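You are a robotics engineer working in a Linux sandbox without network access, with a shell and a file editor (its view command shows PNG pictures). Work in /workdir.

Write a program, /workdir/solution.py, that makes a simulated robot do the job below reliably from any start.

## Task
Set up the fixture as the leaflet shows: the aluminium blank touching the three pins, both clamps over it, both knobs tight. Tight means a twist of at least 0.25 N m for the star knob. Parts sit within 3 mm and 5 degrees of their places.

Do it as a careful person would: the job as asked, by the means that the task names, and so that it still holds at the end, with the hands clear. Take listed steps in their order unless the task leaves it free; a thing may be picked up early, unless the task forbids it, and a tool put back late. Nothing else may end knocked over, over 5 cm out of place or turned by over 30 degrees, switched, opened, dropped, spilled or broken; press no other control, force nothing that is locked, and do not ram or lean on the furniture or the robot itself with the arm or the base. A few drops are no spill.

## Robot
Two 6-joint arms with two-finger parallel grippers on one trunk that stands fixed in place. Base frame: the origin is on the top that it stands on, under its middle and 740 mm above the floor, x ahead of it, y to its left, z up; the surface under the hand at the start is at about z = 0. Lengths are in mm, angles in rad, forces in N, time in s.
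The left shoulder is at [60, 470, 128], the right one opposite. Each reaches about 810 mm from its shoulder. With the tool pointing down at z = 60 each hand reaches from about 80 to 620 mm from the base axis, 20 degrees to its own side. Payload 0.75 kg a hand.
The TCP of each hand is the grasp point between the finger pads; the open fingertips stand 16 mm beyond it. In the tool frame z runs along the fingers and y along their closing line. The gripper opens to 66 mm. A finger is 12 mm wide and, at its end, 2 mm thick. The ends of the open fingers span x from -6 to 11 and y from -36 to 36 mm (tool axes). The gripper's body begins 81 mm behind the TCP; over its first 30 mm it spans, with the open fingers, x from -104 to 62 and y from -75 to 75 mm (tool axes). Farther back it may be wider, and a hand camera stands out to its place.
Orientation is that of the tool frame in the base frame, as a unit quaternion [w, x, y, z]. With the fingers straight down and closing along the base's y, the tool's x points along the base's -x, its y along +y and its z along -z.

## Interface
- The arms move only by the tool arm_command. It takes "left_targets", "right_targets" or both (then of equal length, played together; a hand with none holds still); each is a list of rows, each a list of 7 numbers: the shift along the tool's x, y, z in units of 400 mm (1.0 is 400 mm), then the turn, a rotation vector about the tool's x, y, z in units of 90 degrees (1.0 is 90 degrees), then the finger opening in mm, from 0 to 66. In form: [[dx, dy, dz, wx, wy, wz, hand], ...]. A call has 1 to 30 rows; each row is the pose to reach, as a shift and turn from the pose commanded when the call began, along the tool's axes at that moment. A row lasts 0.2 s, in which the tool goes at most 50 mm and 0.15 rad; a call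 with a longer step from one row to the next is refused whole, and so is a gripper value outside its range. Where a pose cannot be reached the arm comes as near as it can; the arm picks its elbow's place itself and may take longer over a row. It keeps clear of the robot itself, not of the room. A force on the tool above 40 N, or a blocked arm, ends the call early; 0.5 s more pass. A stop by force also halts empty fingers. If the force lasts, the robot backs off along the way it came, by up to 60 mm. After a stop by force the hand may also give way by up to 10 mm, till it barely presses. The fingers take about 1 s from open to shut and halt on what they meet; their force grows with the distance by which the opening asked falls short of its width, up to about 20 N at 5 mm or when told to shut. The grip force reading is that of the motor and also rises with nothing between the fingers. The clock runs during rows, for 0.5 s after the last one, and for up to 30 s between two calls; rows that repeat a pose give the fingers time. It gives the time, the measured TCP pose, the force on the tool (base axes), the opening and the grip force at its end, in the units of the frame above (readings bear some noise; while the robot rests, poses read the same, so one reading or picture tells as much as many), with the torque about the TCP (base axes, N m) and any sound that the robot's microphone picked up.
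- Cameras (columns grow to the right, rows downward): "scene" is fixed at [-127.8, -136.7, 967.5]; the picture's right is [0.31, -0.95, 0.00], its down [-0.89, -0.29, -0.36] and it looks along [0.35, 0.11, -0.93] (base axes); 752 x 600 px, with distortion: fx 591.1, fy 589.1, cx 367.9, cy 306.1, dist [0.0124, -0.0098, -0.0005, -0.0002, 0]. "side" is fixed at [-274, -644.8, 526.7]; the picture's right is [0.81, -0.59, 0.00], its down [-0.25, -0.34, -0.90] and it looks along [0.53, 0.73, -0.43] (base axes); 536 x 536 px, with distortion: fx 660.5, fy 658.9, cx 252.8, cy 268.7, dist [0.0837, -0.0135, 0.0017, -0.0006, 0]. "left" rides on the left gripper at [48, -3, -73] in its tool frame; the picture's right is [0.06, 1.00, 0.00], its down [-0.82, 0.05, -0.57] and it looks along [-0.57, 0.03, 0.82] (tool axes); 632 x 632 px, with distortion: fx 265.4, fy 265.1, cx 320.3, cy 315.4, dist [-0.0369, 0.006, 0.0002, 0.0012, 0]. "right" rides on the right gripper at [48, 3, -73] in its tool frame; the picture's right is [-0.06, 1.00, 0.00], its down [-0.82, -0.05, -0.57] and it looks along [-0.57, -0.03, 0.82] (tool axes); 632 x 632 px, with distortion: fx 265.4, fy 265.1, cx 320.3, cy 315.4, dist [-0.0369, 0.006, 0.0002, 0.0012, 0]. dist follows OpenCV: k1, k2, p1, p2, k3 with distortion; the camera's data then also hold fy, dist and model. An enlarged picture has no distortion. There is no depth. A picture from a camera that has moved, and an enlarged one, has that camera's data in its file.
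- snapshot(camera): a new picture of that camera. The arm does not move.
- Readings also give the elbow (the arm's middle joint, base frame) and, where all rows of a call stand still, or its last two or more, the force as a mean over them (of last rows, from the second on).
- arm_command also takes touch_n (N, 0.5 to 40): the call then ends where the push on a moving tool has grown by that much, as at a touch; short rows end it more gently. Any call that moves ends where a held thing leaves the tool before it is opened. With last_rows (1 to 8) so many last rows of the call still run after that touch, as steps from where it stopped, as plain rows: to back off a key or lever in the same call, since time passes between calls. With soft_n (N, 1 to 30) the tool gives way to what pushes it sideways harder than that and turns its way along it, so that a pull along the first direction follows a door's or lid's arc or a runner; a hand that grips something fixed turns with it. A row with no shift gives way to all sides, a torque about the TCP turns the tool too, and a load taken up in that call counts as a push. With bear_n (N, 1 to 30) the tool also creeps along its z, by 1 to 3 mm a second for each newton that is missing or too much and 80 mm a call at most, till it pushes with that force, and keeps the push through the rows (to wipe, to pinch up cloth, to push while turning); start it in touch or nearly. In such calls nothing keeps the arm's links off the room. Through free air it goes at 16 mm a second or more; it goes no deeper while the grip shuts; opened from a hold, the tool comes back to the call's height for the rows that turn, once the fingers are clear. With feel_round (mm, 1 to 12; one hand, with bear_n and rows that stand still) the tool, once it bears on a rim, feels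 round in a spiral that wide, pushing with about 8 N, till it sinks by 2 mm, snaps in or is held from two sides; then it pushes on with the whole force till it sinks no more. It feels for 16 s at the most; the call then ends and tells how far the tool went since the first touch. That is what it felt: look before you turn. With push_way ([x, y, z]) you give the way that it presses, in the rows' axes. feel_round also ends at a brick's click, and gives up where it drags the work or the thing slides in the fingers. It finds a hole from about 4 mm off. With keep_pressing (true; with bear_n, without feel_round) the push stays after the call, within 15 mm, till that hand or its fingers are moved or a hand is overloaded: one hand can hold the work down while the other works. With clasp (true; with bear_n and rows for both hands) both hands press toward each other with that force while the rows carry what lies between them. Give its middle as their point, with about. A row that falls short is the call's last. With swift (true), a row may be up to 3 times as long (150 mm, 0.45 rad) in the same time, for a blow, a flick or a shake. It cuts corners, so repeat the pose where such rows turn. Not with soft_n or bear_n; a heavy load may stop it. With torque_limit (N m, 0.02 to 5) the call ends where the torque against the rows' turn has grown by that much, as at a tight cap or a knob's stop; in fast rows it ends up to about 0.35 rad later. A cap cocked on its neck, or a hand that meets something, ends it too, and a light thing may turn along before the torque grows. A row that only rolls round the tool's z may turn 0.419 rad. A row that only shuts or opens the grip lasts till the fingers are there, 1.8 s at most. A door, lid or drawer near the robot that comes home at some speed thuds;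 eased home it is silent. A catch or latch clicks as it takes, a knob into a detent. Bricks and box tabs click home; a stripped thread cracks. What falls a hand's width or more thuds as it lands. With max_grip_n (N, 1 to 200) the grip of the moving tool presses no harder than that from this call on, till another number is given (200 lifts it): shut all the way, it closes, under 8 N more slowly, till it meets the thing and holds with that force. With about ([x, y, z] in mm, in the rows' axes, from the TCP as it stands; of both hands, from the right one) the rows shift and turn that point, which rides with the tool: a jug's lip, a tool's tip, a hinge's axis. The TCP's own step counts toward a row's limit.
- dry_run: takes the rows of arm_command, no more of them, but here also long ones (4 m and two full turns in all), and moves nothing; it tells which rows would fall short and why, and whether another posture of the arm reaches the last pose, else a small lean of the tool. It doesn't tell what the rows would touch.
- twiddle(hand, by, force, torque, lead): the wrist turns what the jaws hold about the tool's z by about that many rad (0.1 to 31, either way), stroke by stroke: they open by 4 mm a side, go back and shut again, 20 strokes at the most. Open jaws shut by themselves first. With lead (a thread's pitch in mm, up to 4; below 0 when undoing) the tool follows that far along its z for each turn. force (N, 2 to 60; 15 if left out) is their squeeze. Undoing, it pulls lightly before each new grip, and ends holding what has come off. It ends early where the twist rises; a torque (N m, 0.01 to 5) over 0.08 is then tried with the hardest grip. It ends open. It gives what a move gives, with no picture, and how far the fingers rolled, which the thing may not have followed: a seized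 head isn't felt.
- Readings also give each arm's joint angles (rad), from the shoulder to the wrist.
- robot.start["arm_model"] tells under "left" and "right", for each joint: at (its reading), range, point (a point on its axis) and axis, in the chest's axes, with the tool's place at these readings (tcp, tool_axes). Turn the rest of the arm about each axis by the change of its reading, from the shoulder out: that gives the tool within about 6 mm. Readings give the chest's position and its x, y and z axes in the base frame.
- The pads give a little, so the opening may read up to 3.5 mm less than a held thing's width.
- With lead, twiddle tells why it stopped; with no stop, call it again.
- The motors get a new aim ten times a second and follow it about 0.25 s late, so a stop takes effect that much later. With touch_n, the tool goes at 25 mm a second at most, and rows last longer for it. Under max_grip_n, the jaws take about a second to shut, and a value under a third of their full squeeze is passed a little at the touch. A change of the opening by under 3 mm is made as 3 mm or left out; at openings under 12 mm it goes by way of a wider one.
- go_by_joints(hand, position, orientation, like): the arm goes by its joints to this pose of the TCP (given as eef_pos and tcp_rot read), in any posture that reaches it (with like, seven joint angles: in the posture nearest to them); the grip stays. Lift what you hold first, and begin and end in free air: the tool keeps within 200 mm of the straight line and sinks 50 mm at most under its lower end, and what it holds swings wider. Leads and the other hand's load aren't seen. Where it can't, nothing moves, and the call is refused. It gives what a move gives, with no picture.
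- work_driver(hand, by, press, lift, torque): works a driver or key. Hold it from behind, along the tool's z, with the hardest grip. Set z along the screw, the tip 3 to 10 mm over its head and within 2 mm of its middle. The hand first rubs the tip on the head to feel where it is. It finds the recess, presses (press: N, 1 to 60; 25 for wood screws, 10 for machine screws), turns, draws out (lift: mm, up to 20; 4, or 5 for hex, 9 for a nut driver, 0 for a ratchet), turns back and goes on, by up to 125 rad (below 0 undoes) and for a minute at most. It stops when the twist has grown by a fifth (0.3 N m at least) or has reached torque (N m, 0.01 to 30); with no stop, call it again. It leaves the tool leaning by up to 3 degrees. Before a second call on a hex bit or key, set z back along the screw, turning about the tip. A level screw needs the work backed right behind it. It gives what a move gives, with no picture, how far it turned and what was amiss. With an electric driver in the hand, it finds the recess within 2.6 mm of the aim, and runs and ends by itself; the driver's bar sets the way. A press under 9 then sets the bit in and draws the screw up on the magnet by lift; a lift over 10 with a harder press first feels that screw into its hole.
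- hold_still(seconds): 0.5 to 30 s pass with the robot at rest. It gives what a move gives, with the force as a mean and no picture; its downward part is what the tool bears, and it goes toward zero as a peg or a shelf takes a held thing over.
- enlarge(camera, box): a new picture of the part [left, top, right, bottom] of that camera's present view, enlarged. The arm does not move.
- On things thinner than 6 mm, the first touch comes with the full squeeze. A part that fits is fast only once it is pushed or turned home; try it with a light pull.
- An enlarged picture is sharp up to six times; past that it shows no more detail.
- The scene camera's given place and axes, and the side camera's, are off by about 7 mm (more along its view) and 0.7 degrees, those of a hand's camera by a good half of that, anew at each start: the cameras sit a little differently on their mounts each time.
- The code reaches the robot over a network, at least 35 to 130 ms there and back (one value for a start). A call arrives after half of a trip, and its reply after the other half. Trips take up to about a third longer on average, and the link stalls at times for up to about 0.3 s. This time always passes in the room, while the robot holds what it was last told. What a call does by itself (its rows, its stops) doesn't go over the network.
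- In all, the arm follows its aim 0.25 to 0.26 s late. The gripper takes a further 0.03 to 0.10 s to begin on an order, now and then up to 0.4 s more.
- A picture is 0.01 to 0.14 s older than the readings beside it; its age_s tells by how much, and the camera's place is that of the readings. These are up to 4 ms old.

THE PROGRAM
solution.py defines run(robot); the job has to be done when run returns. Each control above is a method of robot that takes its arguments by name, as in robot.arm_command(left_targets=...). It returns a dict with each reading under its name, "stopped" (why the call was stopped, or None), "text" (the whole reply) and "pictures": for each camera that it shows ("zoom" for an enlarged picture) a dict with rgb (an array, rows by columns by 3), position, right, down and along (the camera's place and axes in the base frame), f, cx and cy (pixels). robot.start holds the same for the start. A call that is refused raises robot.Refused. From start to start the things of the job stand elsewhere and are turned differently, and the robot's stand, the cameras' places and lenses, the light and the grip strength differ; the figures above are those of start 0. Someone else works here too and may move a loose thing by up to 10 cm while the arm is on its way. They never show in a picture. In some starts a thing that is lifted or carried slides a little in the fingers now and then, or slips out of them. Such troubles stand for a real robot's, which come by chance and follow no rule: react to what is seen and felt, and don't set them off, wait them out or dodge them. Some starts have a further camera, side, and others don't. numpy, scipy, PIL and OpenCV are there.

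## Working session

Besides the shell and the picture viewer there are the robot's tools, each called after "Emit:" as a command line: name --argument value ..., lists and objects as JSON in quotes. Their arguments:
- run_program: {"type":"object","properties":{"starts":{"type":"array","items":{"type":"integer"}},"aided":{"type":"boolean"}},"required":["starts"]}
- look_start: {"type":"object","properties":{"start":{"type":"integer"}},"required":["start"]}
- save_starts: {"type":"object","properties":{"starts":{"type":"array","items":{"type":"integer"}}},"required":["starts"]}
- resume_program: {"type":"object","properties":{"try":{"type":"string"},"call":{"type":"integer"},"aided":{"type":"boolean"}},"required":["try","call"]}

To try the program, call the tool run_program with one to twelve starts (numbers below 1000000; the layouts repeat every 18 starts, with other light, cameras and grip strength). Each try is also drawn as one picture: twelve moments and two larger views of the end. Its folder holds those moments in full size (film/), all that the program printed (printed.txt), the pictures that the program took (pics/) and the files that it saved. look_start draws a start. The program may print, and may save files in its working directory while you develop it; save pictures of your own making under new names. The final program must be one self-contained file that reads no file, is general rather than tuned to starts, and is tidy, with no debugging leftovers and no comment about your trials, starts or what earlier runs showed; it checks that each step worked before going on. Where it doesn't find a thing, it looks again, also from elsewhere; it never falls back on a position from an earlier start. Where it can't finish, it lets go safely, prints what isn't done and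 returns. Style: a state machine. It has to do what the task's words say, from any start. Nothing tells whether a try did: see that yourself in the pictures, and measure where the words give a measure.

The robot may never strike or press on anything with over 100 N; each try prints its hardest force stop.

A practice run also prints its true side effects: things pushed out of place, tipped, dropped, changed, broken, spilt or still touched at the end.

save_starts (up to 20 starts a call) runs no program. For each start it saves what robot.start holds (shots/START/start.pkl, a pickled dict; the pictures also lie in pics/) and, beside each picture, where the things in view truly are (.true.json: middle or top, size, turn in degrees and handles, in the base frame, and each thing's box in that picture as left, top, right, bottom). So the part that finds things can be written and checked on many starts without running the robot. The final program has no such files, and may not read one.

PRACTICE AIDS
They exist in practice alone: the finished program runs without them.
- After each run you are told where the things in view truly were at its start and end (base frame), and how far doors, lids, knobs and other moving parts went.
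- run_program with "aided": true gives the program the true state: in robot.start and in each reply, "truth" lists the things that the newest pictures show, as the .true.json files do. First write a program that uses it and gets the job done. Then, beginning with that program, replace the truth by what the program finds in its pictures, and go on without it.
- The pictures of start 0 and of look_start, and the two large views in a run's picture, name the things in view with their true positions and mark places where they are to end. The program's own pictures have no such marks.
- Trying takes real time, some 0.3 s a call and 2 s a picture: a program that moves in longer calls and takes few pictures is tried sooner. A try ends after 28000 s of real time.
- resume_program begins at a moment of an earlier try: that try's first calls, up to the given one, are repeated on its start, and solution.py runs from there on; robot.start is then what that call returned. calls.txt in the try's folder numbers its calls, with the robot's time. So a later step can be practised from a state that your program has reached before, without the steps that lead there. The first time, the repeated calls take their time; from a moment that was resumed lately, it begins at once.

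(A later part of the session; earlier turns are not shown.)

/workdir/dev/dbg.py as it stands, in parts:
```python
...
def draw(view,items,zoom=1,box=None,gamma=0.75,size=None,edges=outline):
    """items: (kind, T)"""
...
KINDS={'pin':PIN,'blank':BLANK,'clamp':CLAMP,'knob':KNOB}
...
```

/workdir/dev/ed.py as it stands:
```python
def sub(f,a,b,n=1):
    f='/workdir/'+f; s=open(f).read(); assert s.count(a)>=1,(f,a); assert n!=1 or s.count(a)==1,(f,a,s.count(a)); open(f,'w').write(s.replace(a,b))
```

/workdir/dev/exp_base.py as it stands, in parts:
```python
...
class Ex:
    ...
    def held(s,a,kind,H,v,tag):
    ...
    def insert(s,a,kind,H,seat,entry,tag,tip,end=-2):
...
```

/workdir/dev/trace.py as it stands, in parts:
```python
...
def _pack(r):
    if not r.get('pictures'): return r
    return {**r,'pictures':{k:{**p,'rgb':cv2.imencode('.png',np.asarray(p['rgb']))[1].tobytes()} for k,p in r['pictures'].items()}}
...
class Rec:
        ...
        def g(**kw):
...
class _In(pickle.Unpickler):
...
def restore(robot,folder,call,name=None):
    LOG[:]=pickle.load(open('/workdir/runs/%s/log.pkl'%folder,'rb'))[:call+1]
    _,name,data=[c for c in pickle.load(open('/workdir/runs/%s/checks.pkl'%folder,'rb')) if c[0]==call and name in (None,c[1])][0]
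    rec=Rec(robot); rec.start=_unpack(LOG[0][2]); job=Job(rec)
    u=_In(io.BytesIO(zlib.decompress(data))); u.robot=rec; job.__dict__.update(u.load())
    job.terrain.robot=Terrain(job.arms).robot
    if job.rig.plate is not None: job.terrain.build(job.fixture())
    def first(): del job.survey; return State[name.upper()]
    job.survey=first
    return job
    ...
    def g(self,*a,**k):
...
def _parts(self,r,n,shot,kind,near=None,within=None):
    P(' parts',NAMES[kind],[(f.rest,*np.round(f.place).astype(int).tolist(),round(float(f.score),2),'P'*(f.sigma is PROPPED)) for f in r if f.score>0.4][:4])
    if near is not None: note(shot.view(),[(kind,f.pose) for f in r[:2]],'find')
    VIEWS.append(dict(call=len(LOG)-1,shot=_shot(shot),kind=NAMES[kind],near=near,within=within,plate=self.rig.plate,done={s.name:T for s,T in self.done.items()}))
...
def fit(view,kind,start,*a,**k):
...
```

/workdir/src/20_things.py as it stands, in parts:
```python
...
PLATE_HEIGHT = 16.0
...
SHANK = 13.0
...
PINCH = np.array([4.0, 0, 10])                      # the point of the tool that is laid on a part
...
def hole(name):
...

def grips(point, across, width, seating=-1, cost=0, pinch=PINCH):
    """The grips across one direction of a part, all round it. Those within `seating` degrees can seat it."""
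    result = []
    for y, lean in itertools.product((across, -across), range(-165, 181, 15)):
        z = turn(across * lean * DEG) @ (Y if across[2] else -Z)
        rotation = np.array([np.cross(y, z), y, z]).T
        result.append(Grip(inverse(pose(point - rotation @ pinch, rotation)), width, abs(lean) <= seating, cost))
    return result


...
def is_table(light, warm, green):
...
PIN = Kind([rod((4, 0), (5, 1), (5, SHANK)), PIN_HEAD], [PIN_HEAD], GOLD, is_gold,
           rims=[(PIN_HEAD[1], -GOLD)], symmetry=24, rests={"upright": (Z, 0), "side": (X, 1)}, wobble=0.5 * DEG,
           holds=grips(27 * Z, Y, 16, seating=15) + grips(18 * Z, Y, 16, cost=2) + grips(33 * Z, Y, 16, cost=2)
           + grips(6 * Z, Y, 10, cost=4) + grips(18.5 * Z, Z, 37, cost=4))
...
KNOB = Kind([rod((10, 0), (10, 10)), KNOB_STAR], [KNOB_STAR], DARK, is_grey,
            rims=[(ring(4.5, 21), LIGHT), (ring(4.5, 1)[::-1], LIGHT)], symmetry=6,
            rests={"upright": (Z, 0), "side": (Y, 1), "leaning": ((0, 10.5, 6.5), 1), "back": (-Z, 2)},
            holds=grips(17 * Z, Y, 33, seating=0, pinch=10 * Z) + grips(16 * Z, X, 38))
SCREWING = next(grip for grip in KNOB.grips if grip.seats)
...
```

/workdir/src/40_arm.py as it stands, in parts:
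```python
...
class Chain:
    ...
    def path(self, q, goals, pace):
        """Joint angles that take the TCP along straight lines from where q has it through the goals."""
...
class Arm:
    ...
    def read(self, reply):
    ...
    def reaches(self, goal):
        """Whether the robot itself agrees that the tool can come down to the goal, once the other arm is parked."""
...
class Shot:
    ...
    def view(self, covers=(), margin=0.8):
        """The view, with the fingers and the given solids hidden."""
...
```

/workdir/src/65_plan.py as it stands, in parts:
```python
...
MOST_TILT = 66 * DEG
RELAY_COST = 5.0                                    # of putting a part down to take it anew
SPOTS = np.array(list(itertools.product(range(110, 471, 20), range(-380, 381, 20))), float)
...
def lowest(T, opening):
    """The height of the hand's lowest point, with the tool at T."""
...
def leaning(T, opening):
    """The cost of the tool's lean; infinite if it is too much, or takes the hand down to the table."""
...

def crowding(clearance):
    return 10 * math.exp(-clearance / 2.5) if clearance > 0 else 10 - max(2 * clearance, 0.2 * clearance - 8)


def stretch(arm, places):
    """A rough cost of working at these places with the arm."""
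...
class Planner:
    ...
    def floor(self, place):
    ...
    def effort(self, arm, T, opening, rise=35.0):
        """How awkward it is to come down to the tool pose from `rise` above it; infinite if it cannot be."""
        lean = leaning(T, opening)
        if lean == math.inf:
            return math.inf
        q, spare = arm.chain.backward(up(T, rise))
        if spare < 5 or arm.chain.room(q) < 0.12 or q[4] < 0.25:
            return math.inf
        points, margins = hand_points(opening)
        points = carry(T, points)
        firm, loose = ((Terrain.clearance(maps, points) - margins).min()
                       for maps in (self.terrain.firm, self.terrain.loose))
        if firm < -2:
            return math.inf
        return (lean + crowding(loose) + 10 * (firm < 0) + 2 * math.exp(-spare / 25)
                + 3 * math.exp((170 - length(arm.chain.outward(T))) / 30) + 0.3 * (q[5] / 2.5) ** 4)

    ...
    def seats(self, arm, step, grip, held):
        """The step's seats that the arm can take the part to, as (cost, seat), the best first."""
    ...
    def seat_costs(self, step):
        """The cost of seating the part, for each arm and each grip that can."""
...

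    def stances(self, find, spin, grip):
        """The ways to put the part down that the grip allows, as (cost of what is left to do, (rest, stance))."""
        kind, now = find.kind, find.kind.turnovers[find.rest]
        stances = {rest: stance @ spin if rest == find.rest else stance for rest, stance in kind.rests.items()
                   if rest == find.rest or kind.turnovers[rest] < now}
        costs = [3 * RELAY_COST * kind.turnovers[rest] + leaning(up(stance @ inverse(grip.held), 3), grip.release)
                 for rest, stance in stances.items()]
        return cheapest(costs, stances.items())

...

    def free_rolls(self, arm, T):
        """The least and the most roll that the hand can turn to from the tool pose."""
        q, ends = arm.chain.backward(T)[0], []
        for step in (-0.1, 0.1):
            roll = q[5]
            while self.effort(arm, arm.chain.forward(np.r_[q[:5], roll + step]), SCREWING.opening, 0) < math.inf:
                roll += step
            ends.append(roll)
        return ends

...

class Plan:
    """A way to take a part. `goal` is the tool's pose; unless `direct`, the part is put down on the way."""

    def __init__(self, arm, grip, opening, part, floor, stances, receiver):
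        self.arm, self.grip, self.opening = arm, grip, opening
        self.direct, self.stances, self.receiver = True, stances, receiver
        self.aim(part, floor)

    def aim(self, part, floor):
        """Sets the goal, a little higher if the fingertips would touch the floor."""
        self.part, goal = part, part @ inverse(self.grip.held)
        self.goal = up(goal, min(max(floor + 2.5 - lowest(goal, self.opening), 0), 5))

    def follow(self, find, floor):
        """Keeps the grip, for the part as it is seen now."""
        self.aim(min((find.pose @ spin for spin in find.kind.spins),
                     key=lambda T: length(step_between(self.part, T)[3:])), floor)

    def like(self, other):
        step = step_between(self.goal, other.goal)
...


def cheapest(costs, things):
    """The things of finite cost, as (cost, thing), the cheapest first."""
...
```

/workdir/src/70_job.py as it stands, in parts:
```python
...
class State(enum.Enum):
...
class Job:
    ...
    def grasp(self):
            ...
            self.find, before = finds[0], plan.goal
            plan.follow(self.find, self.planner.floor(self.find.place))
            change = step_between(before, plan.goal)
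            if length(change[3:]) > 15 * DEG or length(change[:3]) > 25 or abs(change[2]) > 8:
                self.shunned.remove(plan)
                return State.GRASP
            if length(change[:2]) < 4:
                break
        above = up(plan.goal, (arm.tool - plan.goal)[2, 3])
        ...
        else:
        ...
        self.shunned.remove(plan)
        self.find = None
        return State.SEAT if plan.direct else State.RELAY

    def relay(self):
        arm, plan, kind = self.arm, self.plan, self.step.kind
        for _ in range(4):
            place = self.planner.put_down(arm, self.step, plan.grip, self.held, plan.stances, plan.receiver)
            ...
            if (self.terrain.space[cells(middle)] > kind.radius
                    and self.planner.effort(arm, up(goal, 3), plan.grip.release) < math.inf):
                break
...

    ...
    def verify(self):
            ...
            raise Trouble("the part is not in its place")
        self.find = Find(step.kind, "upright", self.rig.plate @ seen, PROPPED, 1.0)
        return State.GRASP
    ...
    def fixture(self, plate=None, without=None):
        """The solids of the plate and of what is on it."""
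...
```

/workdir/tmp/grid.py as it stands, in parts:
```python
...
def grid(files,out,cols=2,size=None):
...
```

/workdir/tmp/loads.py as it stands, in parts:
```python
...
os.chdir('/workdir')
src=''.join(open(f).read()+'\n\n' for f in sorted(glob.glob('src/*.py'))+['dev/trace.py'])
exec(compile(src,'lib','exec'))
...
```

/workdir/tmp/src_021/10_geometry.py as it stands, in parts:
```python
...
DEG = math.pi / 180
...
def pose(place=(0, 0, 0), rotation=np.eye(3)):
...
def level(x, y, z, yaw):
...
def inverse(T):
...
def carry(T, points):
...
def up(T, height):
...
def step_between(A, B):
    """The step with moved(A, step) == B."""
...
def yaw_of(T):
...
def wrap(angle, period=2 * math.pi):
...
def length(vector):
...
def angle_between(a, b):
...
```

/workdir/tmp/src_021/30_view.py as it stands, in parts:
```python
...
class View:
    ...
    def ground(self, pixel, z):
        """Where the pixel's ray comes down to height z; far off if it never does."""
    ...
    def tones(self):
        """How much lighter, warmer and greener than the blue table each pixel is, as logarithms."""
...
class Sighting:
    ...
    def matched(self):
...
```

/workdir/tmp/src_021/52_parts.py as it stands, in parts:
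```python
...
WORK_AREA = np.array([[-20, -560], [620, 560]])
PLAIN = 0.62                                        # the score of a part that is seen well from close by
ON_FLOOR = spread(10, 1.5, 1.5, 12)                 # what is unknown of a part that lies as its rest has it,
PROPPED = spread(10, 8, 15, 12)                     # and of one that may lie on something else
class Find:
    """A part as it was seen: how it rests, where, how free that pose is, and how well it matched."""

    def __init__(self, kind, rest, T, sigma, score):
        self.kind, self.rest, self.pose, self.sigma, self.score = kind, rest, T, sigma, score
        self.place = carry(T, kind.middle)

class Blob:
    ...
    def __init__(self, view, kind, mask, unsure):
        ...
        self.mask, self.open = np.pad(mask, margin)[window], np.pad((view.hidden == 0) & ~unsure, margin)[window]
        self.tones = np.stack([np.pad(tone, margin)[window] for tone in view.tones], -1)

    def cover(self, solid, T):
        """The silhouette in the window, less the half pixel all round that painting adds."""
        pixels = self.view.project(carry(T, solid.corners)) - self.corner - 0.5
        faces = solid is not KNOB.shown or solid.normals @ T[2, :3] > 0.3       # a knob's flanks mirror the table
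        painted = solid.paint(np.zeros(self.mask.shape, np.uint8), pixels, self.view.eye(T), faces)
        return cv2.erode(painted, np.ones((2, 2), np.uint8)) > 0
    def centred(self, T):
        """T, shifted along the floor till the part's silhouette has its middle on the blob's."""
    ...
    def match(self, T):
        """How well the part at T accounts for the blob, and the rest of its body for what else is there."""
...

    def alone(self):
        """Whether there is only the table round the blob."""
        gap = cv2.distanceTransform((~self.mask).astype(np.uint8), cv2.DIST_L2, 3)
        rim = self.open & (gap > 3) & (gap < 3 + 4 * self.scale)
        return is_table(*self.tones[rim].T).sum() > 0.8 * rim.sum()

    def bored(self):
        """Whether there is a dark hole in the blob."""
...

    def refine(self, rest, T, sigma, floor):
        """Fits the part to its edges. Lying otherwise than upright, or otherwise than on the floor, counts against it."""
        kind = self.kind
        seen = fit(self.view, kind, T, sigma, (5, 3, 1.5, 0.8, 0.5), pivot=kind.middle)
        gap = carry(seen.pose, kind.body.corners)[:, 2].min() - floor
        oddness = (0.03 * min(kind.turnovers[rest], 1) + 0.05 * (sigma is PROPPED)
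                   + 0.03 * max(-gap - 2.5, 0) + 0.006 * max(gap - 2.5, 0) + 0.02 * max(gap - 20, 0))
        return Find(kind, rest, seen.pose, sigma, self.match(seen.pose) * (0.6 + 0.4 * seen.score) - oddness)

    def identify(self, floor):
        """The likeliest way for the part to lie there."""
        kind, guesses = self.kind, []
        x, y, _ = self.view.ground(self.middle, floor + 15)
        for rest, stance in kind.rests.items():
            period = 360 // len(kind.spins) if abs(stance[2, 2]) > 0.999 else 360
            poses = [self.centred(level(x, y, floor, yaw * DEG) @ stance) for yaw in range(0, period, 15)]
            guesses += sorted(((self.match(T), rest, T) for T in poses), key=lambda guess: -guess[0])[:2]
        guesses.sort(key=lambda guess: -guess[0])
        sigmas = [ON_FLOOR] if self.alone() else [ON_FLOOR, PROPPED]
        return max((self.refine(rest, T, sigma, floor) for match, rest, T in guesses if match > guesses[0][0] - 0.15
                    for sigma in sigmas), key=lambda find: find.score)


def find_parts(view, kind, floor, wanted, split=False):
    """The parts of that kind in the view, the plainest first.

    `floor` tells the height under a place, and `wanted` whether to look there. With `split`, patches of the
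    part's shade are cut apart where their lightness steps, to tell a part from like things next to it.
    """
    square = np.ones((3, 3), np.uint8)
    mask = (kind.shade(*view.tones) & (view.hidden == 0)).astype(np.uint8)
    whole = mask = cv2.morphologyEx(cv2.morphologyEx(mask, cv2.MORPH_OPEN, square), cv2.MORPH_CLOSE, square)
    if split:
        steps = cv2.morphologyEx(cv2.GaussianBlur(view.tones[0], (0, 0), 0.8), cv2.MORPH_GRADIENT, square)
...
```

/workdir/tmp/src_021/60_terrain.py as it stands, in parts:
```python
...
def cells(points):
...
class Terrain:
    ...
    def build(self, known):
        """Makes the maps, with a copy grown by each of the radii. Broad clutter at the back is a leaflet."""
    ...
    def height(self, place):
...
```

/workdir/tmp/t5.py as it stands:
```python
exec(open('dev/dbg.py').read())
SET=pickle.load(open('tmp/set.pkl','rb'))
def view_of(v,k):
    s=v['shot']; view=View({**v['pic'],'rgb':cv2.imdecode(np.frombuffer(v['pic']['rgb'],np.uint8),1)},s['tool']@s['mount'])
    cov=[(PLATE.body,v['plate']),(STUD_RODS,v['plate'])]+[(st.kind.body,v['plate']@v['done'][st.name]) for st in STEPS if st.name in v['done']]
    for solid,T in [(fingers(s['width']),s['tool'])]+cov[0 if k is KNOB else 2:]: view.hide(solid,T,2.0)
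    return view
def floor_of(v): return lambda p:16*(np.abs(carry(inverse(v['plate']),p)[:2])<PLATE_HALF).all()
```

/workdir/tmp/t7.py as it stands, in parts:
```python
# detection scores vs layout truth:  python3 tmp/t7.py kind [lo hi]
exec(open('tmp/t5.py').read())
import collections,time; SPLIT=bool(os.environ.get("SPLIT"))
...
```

View /workdir/tmp/g.png

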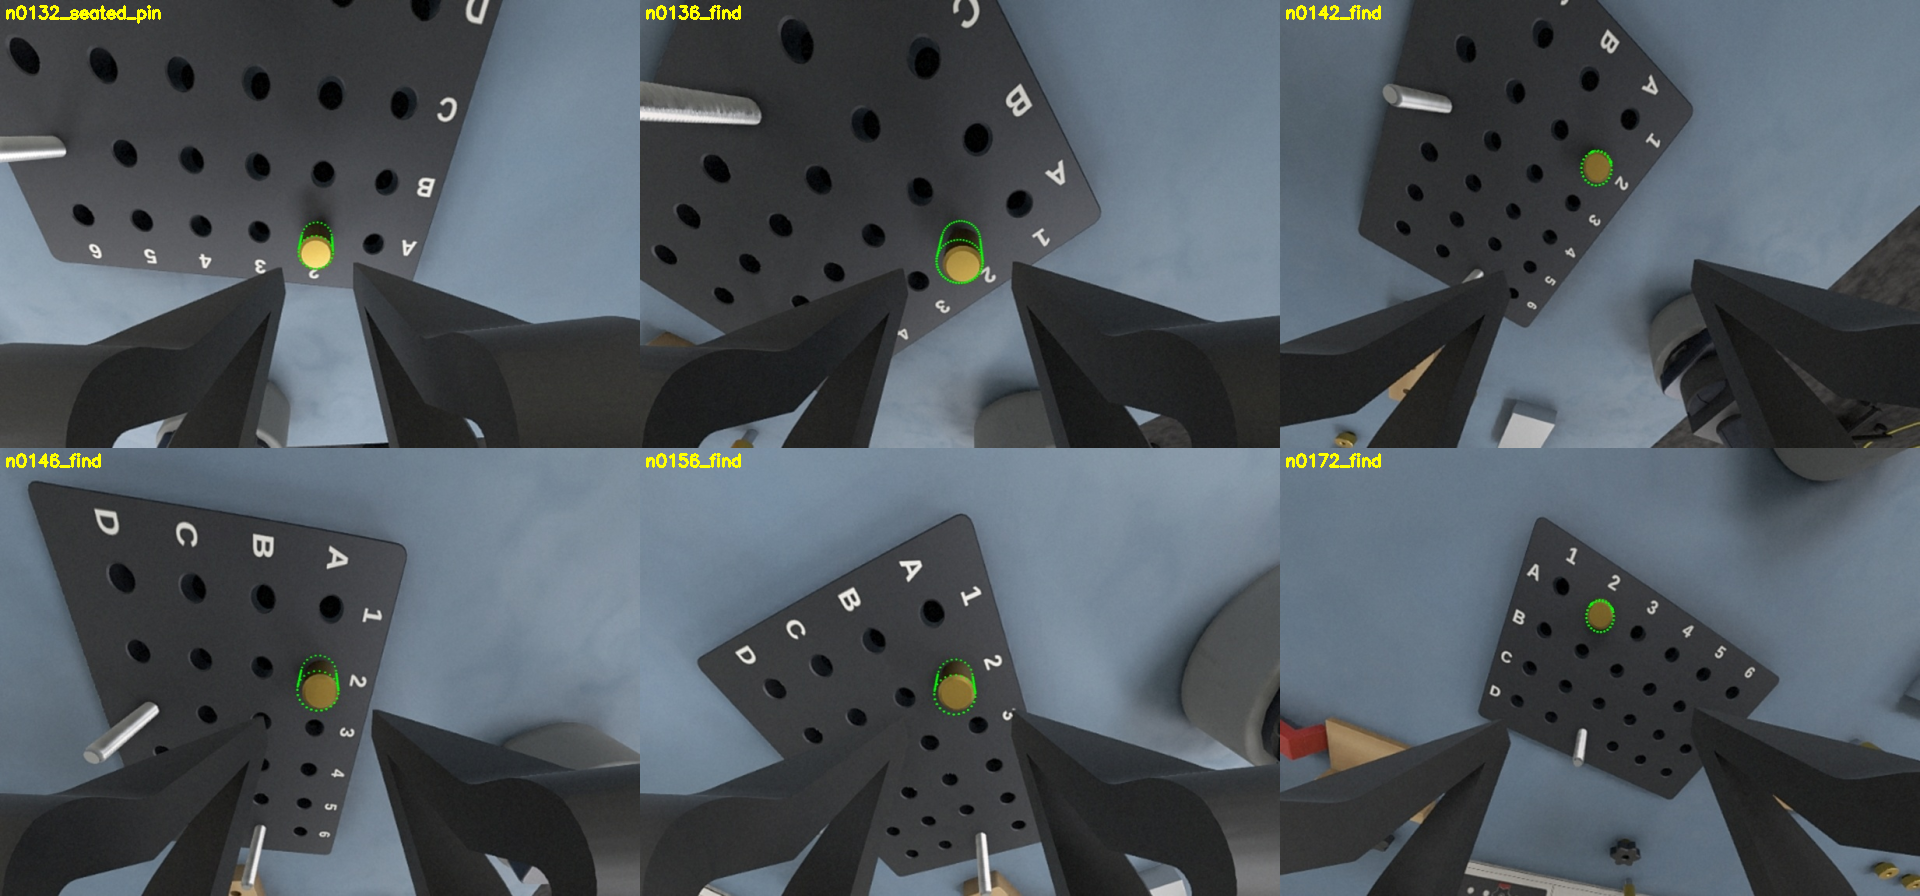

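```bash
cd /workdir && python3 - <<'E'
import sys; sys.path.insert(0,'dev')
from ed import sub
f='src/52_parts.py'
sub(f,'''PLAIN = 0.62 ''','''LEDGE = 19.0                                        # about the height of the rack and of the blank
PLAIN = 0.62 ''')
sub(f,'''    """A part as it was seen: how it rests, where, how free that pose is, and how well it matched."""

    def __init__(self, kind, rest, T, sigma, score):
        self.kind, self.rest, self.pose, self.sigma, self.score = kind, rest, T, sigma, score
''','''    """A part as it was seen: how it rests, where, on what height, and how well it matched."""

    def __init__(self, kind, rest, T, floor, score):
        self.kind, self.rest, self.pose, self.floor, self.score = kind, rest, T, floor, score
''')
sub(f,'''        self.tones = np.stack([np.pad(tone, margin)[window] for tone in view.tones], -1)
''','''        self.tones = np.stack([np.pad(tone, margin)[window] for tone in view.tones], -1)
        gap = cv2.distanceTransform((~self.mask).astype(np.uint8), cv2.DIST_L2, 3)
        rim = self.open & (gap > 3) & (gap < 3 + 4 * self.scale)
        self.alone = is_table(*self.tones[rim].T).sum() > 0.8 * rim.sum()
        self.mirrors = kind is KNOB or kind is PIN and not self.alone       # its flanks look like the ground
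''')
sub(f,'''        faces = solid is not KNOB.shown or solid.normals @ T[2, :3] > 0.3       # a knob's flanks mirror the table
''','''        faces = solid is self.kind.body or not self.mirrors or solid.normals @ T[2, :3] > 0.3
''')
sub(f,'''    def alone(self):
        """Whether there is only the table round the blob."""
        gap = cv2.distanceTransform((~self.mask).astype(np.uint8), cv2.DIST_L2, 3)
        rim = self.open & (gap > 3) & (gap < 3 + 4 * self.scale)
        return is_table(*self.tones[rim].T).sum() > 0.8 * rim.sum()

''','')
s=open(f).read(); a=s.index('    def refine(self'); b=s.index('def find_parts')
s=s[:a]+'''    def refine(self, rest, T, sigma, floor):
        """Fits the part to its edges. Lying otherwise than upright, or otherwise than on the floor, counts against it."""
        kind = self.kind
        seen = fit(self.view, kind, T, sigma, (5, 3, 1.5, 0.8, 0.5), pivot=kind.middle)
        gap = carry(seen.pose, kind.body.corners)[:, 2].min() - floor
        oddness = (0.03 * min(kind.turnovers[rest], 1) + 0.05 * (sigma is PROPPED)
                   + 0.03 * max(-gap - 2.5, 0) + 0.006 * max(gap - 2.5, 0) + 0.02 * max(gap - 20, 0))
        return Find(kind, rest, seen.pose, floor, self.match(seen.pose) * (0.6 + 0.4 * seen.score) - oddness)

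    def best_on(self, floor, rests, sigmas):
        """The likeliest way for the part to lie at that height."""
        kind, guesses = self.kind, []
        x, y, _ = self.view.ground(self.middle, floor + 15)
        for rest in rests:
            period = 360 // len(kind.spins) if abs(kind.rests[rest][2, 2]) > 0.999 else 360
            poses = [self.centred(level(x, y, floor, yaw * DEG) @ kind.rests[rest]) for yaw in range(0, period, 15)]
            guesses += sorted(((self.match(T), rest, T) for T in poses), key=lambda guess: -guess[0])[:2]
        best = max(match for match, _, _ in guesses)
        return max((self.refine(rest, T, sigma, floor) for match, rest, T in guesses if match > best - 0.15
                    for sigma in sigmas), key=lambda find: find.score)

    def identify(self, floor):
        """The likeliest way for the part to lie there: on the floor, on or against something, or in a hole."""
        kind = self.kind
        finds = [self.best_on(floor, kind.rests, [ON_FLOOR] if self.alone else [ON_FLOOR, PROPPED])]
        if not self.alone and finds[0].score > 0.2:
            finds.append(self.best_on(floor + LEDGE, kind.rests, [ON_FLOOR]))
            if kind is PIN and floor > 0:
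                finds.append(self.best_on(floor - SHANK, ["upright"], [ON_FLOOR]))
        return max(finds, key=lambda find: find.score - 0.03 * (find.floor != floor))


'''+s[b:]
open(f,'w').write(s)
sub('dev/trace.py',"'P'*(f.sigma is PROPPED)","f.floor")
E
cat > tmp/t8.py <<'E'
# python3 tmp/t8.py run lo hi : re-run the close finds of a run
exec(open('dev/dbg.py').read())
import sys,time
run,lo,hi=sys.argv[1],int(sys.argv[2]),int(sys.argv[3])
L=pickle.load(open('runs/%s/log.pkl'%run,'rb')); V=[v for v in pickle.load(open('runs/%s/views.pkl'%run,'rb')) if lo<=v['call']<=hi and (v['near'] is not None or len(sys.argv)>4)]
src=open('tmp/t5.py').read(); exec(src[src.index('def view_of'):]); ims=[]
for v in V:
    s=v['shot']; v['pic']=L[s['index']][2]['pictures'][s['side']]; k=KINDS[v['kind']]; view=view_of(v,k); t=time.time()
    w=lambda p:v['near'] is None or length((p-v['near'])[:2])<v['within']
    F=find_parts(view,k,floor_of(v),w)
    if v['near'] is not None and all(f.score<PLAIN for f in F): F=sorted(F+find_parts(view,k,floor_of(v),w,True),key=lambda f:-f.score)
    print(v['call'],[(f.rest,*np.round(f.place).astype(int).tolist(),round(float(f.score),2),f.floor,round(angle_between(f.pose[2,:3],k.rests[f.rest][2,:3])/DEG)) for f in F[:2]],'%.1fs'%(time.time()-t))
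    if F: ims.append(draw(view,[(k,F[0].pose)],size=200))
if ims: grid(ims[:40],'tmp/g.png',8)
E
cat dev/dbg.py | head -32; python3 tmp/t8.py 021_start14 70 175; python3 tmp/t8.py 021_start7 130 220
```

```text
import glob, json, pickle, os, sys
_src=''.join(open(f).read()+'\n\n' for f in sorted(glob.glob('/workdir/src/*.py')))
open('/workdir/tmp/lib.py','w').write(_src)
exec(compile(_src,'/workdir/tmp/lib.py','exec'))
sys.path.insert(0,'/workdir/tmp'); from grid import grid
np.set_printoptions(precision=2,suppress=True,linewidth=170)
def load_pic(f):
    f=f.replace('.png',''); p=json.load(open(f+'.json')); p['rgb']=cv2.imread(f+'.png')[:,:,::-1].copy(); return p
def draw(view,items,zoom=1,box=None,gamma=0.75,size=None,edges=outline):
    """items: (kind, T)"""
    if box is None and size:
        px=np.concatenate([view.project(carry(T,k.body.corners)) for k,T in items]); c=(px.min(0)+px.max(0))/2; h=(px.max(0)-px.min(0)).max()*0.62
        box=[c[0]-h,c[1]-h,c[0]+h,c[1]+h]; zoom=size/(2*h)
    if box is None: box=[0,0,view.rgb.shape[1],view.rgb.shape[0]]
    o=np.array(box[:2],float); M=np.array([[zoom,0,-o[0]*zoom],[0,zoom,-o[1]*zoom]])
    im=(255*(view.rgb[:,:,::-1]/255)**gamma).astype(np.uint8)
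    im[(view.hidden>0)&(cv2.erode(view.hidden,np.ones((3,3)))==0)]=(255,0,255)
    im=cv2.warpAffine(im,M,(round((box[2]-box[0])*zoom),round((box[3]-box[1])*zoom)),flags=cv2.INTER_CUBIC)
    for k,T in items:
        for p in (view.project(carry(T,edges(view,k,T)[0]))-o)*zoom:
            if np.abs(p).max()<5000: cv2.circle(im,tuple(np.int32(p*16)),14,(0,255,0),-1,cv2.LINE_AA,4)
    return im
def deg(s): s=np.array(s,float); s[3:]/=DEG; return s
KINDS={'pin':PIN,'blank':BLANK,'clamp':CLAMP,'knob':KNOB}
def run_views(folder):
    L=pickle.load(open(folder+'/log.pkl','rb'))
    for v in pickle.load(open(folder+'/views.pkl','rb')):
        s=v['shot']; p=L[s['index']][2]['pictures'][s['side']]; p={**p,'rgb':cv2.imdecode(np.frombuffer(p['rgb'],np.uint8),1)}
        view=View(p,s['tool']@s['mount']); k=KINDS[v['kind']]
        cov=[(PLATE.body,v['plate']),(STUD_RODS,v['plate'])]+[(st.kind.body,v['plate']@v['done'][st.name]) for st in STEPS if st.name in v['done']]
        for solid,T in [(fingers(s['width']),s['tool'])]+cov[0 if k is KNOB else 2:]: view.hide(solid,T,2.0)
        yield v,view,k
72 [('upright', 138, -132, 41, 0.97, np.int64(16), 1)] 0.3s
76 [('upright', 138, -131, 41, 0.9, np.int64(16), 0)] 0.3s
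96 [('upright', 152, -103, 41, 0.93, np.int64(16), 2)] 0.2s
100 [('upright', 151, -104, 41, 0.88, np.int64(16), 0)] 0.2s
136 [('upright', 156, -91, 27, 0.83, np.float64(3.0), 0)] 0.3s
142 [('upright', 156, -91, 28, 0.94, np.float64(3.0), 2)] 0.2s
146 [('upright', 156, -91, 27, 0.89, np.float64(3.0), 0)] 0.3s
152 [('upright', 156, -92, 28, 0.94, np.float64(3.0), 1)] 0.2s
156 [('upright', 155, -91, 28, 0.9, np.float64(3.0), 0)] 0.2s
162 [('upright', 156, -92, 28, 0.95, np.float64(3.0), 2)] 0.2s
166 [('upright', 155, -91, 28, 0.9, np.float64(3.0), 1)] 0.2s
172 [('upright', 156, -92, 28, 0.92, np.float64(3.0), 2)] 0.2s
136 [('upright', 236, 273, 32, 0.7, np.int64(0), 6)] 0.2s
140 [('upright', 235, 270, 44, 0.71, np.float64(19.0), 0)] 0.2s
144 [('upright', 235, 268, 44, 0.8, np.float64(19.0), 0)] 0.2s
149 [('upright', 235, 271, 45, 0.64, np.float64(19.0), 1), ('upright', 235, 272, 45, 0.61, np.float64(19.0), 1)] 0.5s
151 [('upright', 237, 266, 36, 0.65, np.int64(0), 8)] 0.2s
156 [('upright', 236, 269, 44, 0.71, np.float64(19.0), 1)] 0.2s
158 [('upright', 236, 270, 43, 0.77, np.float64(19.0), 1)] 0.2s
163 [('upright', 235, 270, 44, 0.68, np.float64(19.0), 1)] 0.2s
168 [('upright', 235, 269, 43, 0.79, np.float64(19.0), 1)] 0.2s
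174 [('upright', 236, 270, 44, 0.71, np.float64(19.0), 1)] 0.2s
180 [('upright', 236, 269, 43, 0.87, np.float64(19.0), 1)] 0.2s
185 [('upright', 235, 270, 43, 0.74, np.float64(19.0), 0)] 0.2s
189 [('upright', 236, 270, 43, 0.75, np.float64(19.0), 1)] 0.2s
193 [('upright', 235, 270, 44, 0.72, np.float64(19.0), 0)] 0.3s
197 [('upright', 235, 268, 44, 0.77, np.float64(19.0), 1)] 0.2s
201 [('upright', 236, 270, 44, 0.83, np.float64(19.0), 0)] 0.2s
205 [('upright', 236, 270, 42, 0.75, np.int64(0), 0)] 0.2s
210 [('upright', 235, 270, 44, 0.74, np.float64(19.0), 1)] 0.2s
214 [('upright', 236, 269, 44, 0.76, np.float64(19.0), 0)] 0.2s
218 [('upright', 236, 270, 44, 0.72, np.float64(19.0), 0)] 0.2s
```

```bash
cd /workdir && python3 - <<'E'
import sys; sys.path.insert(0,'dev')
from ed import sub
f='src/65_plan.py'
s=open(f).read()
a=s.index('    def stances(self'); b=s.index('    def free_rolls')
s=s[:a]+'''    def outlook(self, step, rest, stance, receiver):
        """A function that gives the cost of going on with the part, once it is put down in that stance on a spot."""
        kind, seat = step.kind, self.rig.plate @ step.seats[0]
        if kind.turnovers[rest] < 1:
            return lambda spot: 0.2 * abs(wrap(yaw_of(spot @ stance) - yaw_of(seat), 2 * math.pi / len(step.seats)))
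        takes = [(T, grip.opening) for grip, spin, slant in holds(kind, stance) if abs(slant) < 0.1 and not grip.cost
                 and leaning(T := off_floor(stance @ spin @ inverse(grip.held), grip.opening, 0), 0) < math.inf
                 and any(other != rest for _, (other, _) in stances(kind, rest, spin, grip))]
        return lambda spot: min([30.0] + [self.effort(receiver, spot @ T, opening) for T, opening in takes])

    def put_down(self, arm, step, grip, held, choices, receiver):
        """A free place on the table for the part, handy for the receiver; None if there is none."""
        merits = (np.maximum(step.kind.radius + 35 - self.terrain.space[cells(SPOTS)], 0) / 6
                  + stretch(receiver, SPOTS) + stretch(arm, SPOTS) / 4 + length(SPOTS - arm.tool[:2, 3]) / 500)
        free = [k for k in np.argsort(merits) if self.terrain.space[cells(SPOTS[k])] > step.kind.radius + 8]
        spots = [(merits[k], level(*SPOTS[k], 0, yaw * DEG)) for k in free[:48:2] for yaw in range(0, 360, 30)]
        for _, (rest, stance) in choices:
            outlook, tool = self.outlook(step, rest, stance, receiver), stance @ inverse(held)
            costs = [merit + self.effort(arm, up(spot @ tool, 3), grip.release) for merit, spot in spots]
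            costs = [cost if cost == math.inf else cost + outlook(spot) for cost, (_, spot) in zip(costs, spots)]
            for _, (_, spot) in cheapest(costs, spots)[:4]:
                if arm.reaches(spot @ tool):
                    return spot @ stance
        return None

    def grasp(self, step, find, shunned):
        """The best way to take the part, to its seat or else to a better place; None if there is none."""
        seating = self.seat_costs(step)
        if not seating:
            return None
        (seater, _), least = min(seating.items(), key=lambda item: item[1])
        ways, costs, turns_over = [], [], find.kind.turnovers[find.rest] >= 1
        for grip, spin, slant in holds(find.kind, find.pose):
            choices = stances(find.kind, find.rest, spin, grip)
            for arm, opening in itertools.product(self.arms, (grip.opening, grip.release)):
                plan = Plan(arm, grip, opening, find, spin, choices, arm if turns_over else seater)
                cost = (self.effort(arm, plan.goal, opening) + grip.cost + 2 * (opening < grip.opening)
                        + 10 * slant ** 2 + 4 * sum(map(plan.like, shunned)))
                ways += [(plan, [])] + [(plan, [choice]) for choice in choices]
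                costs += [cost + seating.get((arm, grip), math.inf)]
                costs += [cost + RELAY_COST + least + left for left, _ in choices]
        for _, (plan, choice) in cheapest(costs, ways)[:40]:
            arm, grip, plan.direct = plan.arm, plan.grip, not choice
            if arm.reaches(plan.goal) and (
                    plan.direct or self.put_down(arm, step, grip, grip.held, choice, plan.receiver) is not None):
                return plan
        return None

'''+s[b:]
a=s.index('class Plan:'); b=s.index('    def like(')
s=s[:a]+'''class Plan:
    """A way to take a part. `goal` is the tool's pose; unless `direct`, the part is put down on the way."""

    def __init__(self, arm, grip, opening, find, spin, stances, receiver):
        self.arm, self.grip, self.opening = arm, grip, opening
        self.direct, self.stances, self.receiver = True, stances, receiver
        self.aim(find, spin)

    def aim(self, find, spin):
        self.part = find.pose @ spin
        self.goal = off_floor(self.part @ inverse(self.grip.held), self.opening, find.floor)

    def follow(self, find):
        """Keeps the grip, for the part as it is seen now."""
        self.aim(find, min(find.kind.spins, key=lambda spin: length(step_between(self.part, find.pose @ spin)[3:])))

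'''+s[b:]
s=s.replace('''def crowding(''','''def off_floor(T, opening, floor):
    """The tool pose, a little higher if the fingertips would touch the floor."""
    return up(T, min(max(floor + 2.5 - lowest(T, opening), 0), 7))


def holds(kind, T):
    """The grips that can be laid on a part at T, as (grip, the part's spin, the slope of the closing line)."""
    for grip, spin in itertools.product(kind.grips, kind.spins):
        _, slant, steepness = grip.held[:3, :3] @ (T[2, :3] @ spin[:3, :3])
        if abs(slant) < 0.4 and -steepness > math.cos(MOST_TILT):
            yield grip, spin, slant


def stances(kind, now, spin, grip):
    """The ways to put a part down that the grip allows, as (cost of what is left to do, (rest, stance))."""
    choices = {rest: stance @ spin if rest == now else stance for rest, stance in kind.rests.items()
               if rest == now or kind.turnovers[rest] < kind.turnovers[now]}
    costs = [3 * RELAY_COST * kind.turnovers[rest] + leaning(up(stance @ inverse(grip.held), 5), grip.release)
             for rest, stance in choices.items()]
    return cheapest(costs, choices.items())


def crowding(''')
s=s.replace("self.effort(arm, up(spot @ tool, 3), grip.release)","self.effort(arm, up(spot @ tool, 5), grip.release)")
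s=s.replace("leaning(T := off_floor(stance @ spin @ inverse(grip.held), grip.opening, 0), 0)","leaning(T := off_floor(stance @ spin @ inverse(grip.held), grip.opening, 0), grip.opening)")
s=s.replace("/ 30) + 0.3 * (q[5] / 2.5) ** 4)","/ 30) + 0.4 * q[3] ** 2 + 0.3 * (q[5] / 2.5) ** 4)")
open(f,'w').write(s)
f='src/70_job.py'
sub(f,"plan.follow(self.find, self.planner.floor(self.find.place))","plan.follow(self.find)")
sub(f,"""        self.shunned.remove(plan)
        self.find = None
        return State.SEAT if plan.direct else State.RELAY
""","""        self.find = None
        if not plan.direct:
            return State.RELAY
        self.shunned.remove(plan)
        return State.SEAT
""")
sub(f,"self.rig.plate @ seen, PROPPED, 1.0)","self.rig.plate @ seen, PLATE_HEIGHT, 1.0)")
sub(f,"up(goal, 3), plan.grip.release)","up(goal, 5), plan.grip.release)")
f='src/20_things.py'
sub(f,"pinch=PINCH):","pinch=PINCH, step=15):")
sub(f,"range(-165, 181, 15)","np.arange(-180, 180, step)")
sub(f,"grips(16 * Z, X, 38))","grips(16 * Z, X, 38, step=7.5))")
E
cat > tmp/s1.py <<'E'
import time
t=time.time(); J.terrain.build(J.fixture()); p=J.planner.grasp(J.step,J.find,[]); print('t',time.time()-t, J.find.rest)
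if p:
    print([(round(c,1),r) for c,(r,s) in p.stances])
    k=J.step.kind
    for n in range(3):
        T=J.planner.put_down(p.arm,J.step,p.grip,inverse(p.goal)@p.part,p.stances,p.receiver)
        if T is None: break
        rest=min(k.rests,key=lambda r:min(angle_between(k.rests[r][2,:3],(T@s)[2,:3]) for s in k.spins))
        print('now',rest,'put tilt',angle_between((T@inverse(p.part)@p.goal)[:3,2],-Z)/DEG)
        p=J.planner.grasp(J.step,Find(k,rest,T,0,1),[])
        if not p or p.direct: break
E
sed -i 's/Find(k,rest,T,0,1)/Find(k,rest,T,0,1)/; 1a J.find.floor=0' tmp/s1.py; for a in "021_start14 241" "021_start4 684" "021_start8 149" "021_start2 162"; do python3 dev/offline.py $a grasp tmp/s1.py | cut -c1-160; done
```

```text
t 3.595076322555542 side
[(15.0, 'side')]
now side put tilt 0.00011459665254114654
now upright put tilt 45.00000000011461
[243]  put down (array([328.35, 167.5 ,   8.  ]), array([1., 0., 0.]))
[243]  plan left relay w 16 o 38 c 0 tilt 0 at [ 89.55 134.59  18.54] q [ 1.48  0.15  2.14  0.    0.87 -0.49] effort 0.2
[244]  put down (array([328.35, 167.5 ,   8.  ]), array([1., 0., 0.]))
[246]  put down (array([330., 260.,   0.]), array([0., 0., 1.]))
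[246]  plan left relay w 16 o 38 c 0 tilt 45 at [355.41 183.12  21.59] q [ 0.47  0.62  1.58 -0.64  1.48  2.39] effort 3.1
[247]  put down (array([330., 260.,   0.]), array([0., 0., 1.]))
[248]  plan left direct w 16 o 38 c 0 tilt 15 at [330.9  259.1   37.69] q [ 0.64  0.01  2.29 -0.06  0.61  0.21] effort 0.4

t 0.07365894317626953 back
t 1.9692988395690918 side
[(15.0, 'side')]
now side put tilt 0.00011459665254114654
now upright put tilt 60.000000000066166
[151]  put down (array([108.35, 132.5 ,   8.  ]), array([1., 0., 0.]))
[151]  plan left relay w 10 o 32 c 4 tilt 0 at [204.24 295.95  18.54] q [ 0.88 -0.15  2.52  0.02  0.76 -2.75] effort 1.1
[152]  put down (array([108.35, 132.5 ,   8.  ]), array([1., 0., 0.]))
[154]  put down (array([330., 320.,   0.]), array([0., 0., 1.]))
[154]  plan left relay w 16 o 38 c 0 tilt 30 at [139.06 114.77  19.36] q [ 1.19  0.48  1.71 -0.29  1.39 -0.6 ] effort 1.3
[155]  put down (array([330., 320.,   0.]), array([0., 0., 1.]))
[156]  plan left direct w 16 o 38 c 0 tilt 0 at [333.46 318.    37.  ] q [ 0.51  0.06  2.2   0.02  0.89 -0.05] effort 0.1

t 3.5621519088745117 side
[(15.3, 'side')]
now side put tilt 15.000000000517694
now upright put tilt 60.000000000066166
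[164]  put down (array([ 390., -325.,    8.]), array([1., 0., 0.]))
[164]  plan right relay w 16 o 38 c 0 tilt 14 at [250.32   5.55  19.51] q [ 1.28  0.71  1.22 -0.27  1.31 -1.26] effort 2.5
[165]  put down (array([ 390., -325.,    8.]), array([1., 0., 0.]))
[167]  put down (array([ 410., -280.,    0.]), array([0., 0., 1.]))
[167]  plan right relay w 16 o 38 c 0 tilt 30 at [ 390.   -289.54   19.36] q [ 0.69  0.47  1.73 -0.41  1.35 -0.71] effort 1.3
[168]  put down (array([ 410., -280.,    0.]), array([0., 0., 1.]))
[169]  plan right direct w 16 o 38 c 0 tilt 0 at [ 413.46 -278.     37.  ] q [ 0.49  0.31  1.83 -0.01  1.04 -0.05] effort 0.0
```

```bash
cd /workdir && cat > tmp/s2.py <<'E'
J.find.floor=0; J.terrain.build(J.fixture()); f=J.find; print(f.pose)
for rest in ('back','side','leaning'):
  T0=level(290,-300,0,0)@KNOB.rests[rest]; print(rest,T0[2])
  for grip,spin,slant in holds(KNOB,T0):
    if abs(slant)>0.1: continue
    T=off_floor(T0@spin@inverse(grip.held),grip.opening,0); l=leaning(T,grip.opening)
    if l<math.inf:
        c=[(round(c,1),r) for c,(r,s) in stances(KNOB,rest,spin,grip) if r!=rest]
        if c or (rest=='back' and abs(yaw_of(spin))<0.1): print('  ',grip.width,'tilt %.0f'%(angle_between(T[:3,2],-Z)/DEG),'xz %.2f'%T[2,0],'low %.1f'%lowest(T,grip.opening),c)
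E
python3 dev/offline.py 021_start4 684 grasp tmp/s2.py | cut -c1-160 | sort -u -s -k1,7 | head -50
```

```text
   33 tilt 0 xz 0.00 low 2.5 []
   33 tilt 15 xz -0.26 low 2.5 []
   33 tilt 15 xz 0.26 low 2.5 []
   33 tilt 30 xz -0.50 low 1.3 []
   33 tilt 30 xz 0.50 low 2.5 []
   38 tilt 0 xz -0.00 low 2.5 []
   38 tilt 0 xz 0.00 low 2.5 []
   38 tilt 13 xz -0.23 low 9.6 [(2.7, 'upright')]
   38 tilt 13 xz 0.23 low 8.9 [(2.7, 'upright')]
   38 tilt 15 xz -0.26 low 2.5 []
   38 tilt 15 xz 0.26 low 2.5 []
   38 tilt 21 xz -0.35 low 8.9 [(1.9, 'upright')]
   38 tilt 21 xz 0.35 low 7.9 [(1.9, 'upright')]
   38 tilt 23 xz -0.38 low 2.5 []
   38 tilt 23 xz 0.38 low 2.5 []
   38 tilt 28 xz -0.47 low 8.4 [(1.2, 'upright')]
   38 tilt 28 xz 0.47 low 7.0 [(1.2, 'upright')]
   38 tilt 30 xz -0.50 low 2.5 []
   38 tilt 30 xz 0.50 low 2.5 []
   38 tilt 36 xz -0.58 low 8.0 [(0.7, 'upright')]
   38 tilt 36 xz 0.58 low 6.3 [(0.7, 'upright')]
   38 tilt 38 xz -0.61 low 2.5 []
   38 tilt 38 xz 0.61 low 2.2 [(18.7, 'side')]
   38 tilt 38 xz 0.61 low 6.1 [(3.7, 'upright')]
   38 tilt 43 xz -0.69 low 7.8 [(0.3, 'upright')]
   38 tilt 43 xz 0.69 low 5.8 [(0.3, 'upright')]
   38 tilt 45 xz -0.71 low 2.5 []
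   38 tilt 45 xz -0.71 low 7.7 [(2.7, 'upright')]
   38 tilt 51 xz -0.77 low 7.8 [(0.1, 'upright')]
   38 tilt 52 xz -0.79 low 7.7 [(1.9, 'upright')]
   38 tilt 53 xz -0.79 low 2.5 []
   38 tilt 6 xz 0.10 low 10.0 [(3.7, 'upright')]
   38 tilt 8 xz -0.13 low 2.5 []
   38 tilt 8 xz 0.13 low 2.5 []
 [   0.      0.      0.      1.  ]]
 [  -0.01   -0.     -1.     21.25]
 [  -0.27    0.96    0.   -326.46]
[[  -0.96   -0.27    0.01  288.37]
back [-0.  0. -1. 22.]
leaning [0.   0.85 0.53 8.58]
side [ 0.   1.   0.  16.9]
```

```bash
cd /workdir && ls runs/021_start4/map*; python3 tmp/grid.py tmp/g.png 3 720 runs/021_start4/map*.png
```

```text
runs/021_start4/map0019.png
runs/021_start4/map0029.png
runs/021_start4/map0040.png
runs/021_start4/map0646.png
runs/021_start4/map0676.png
runs/021_start4/map0733.png
runs/021_start4/map0772.png
```

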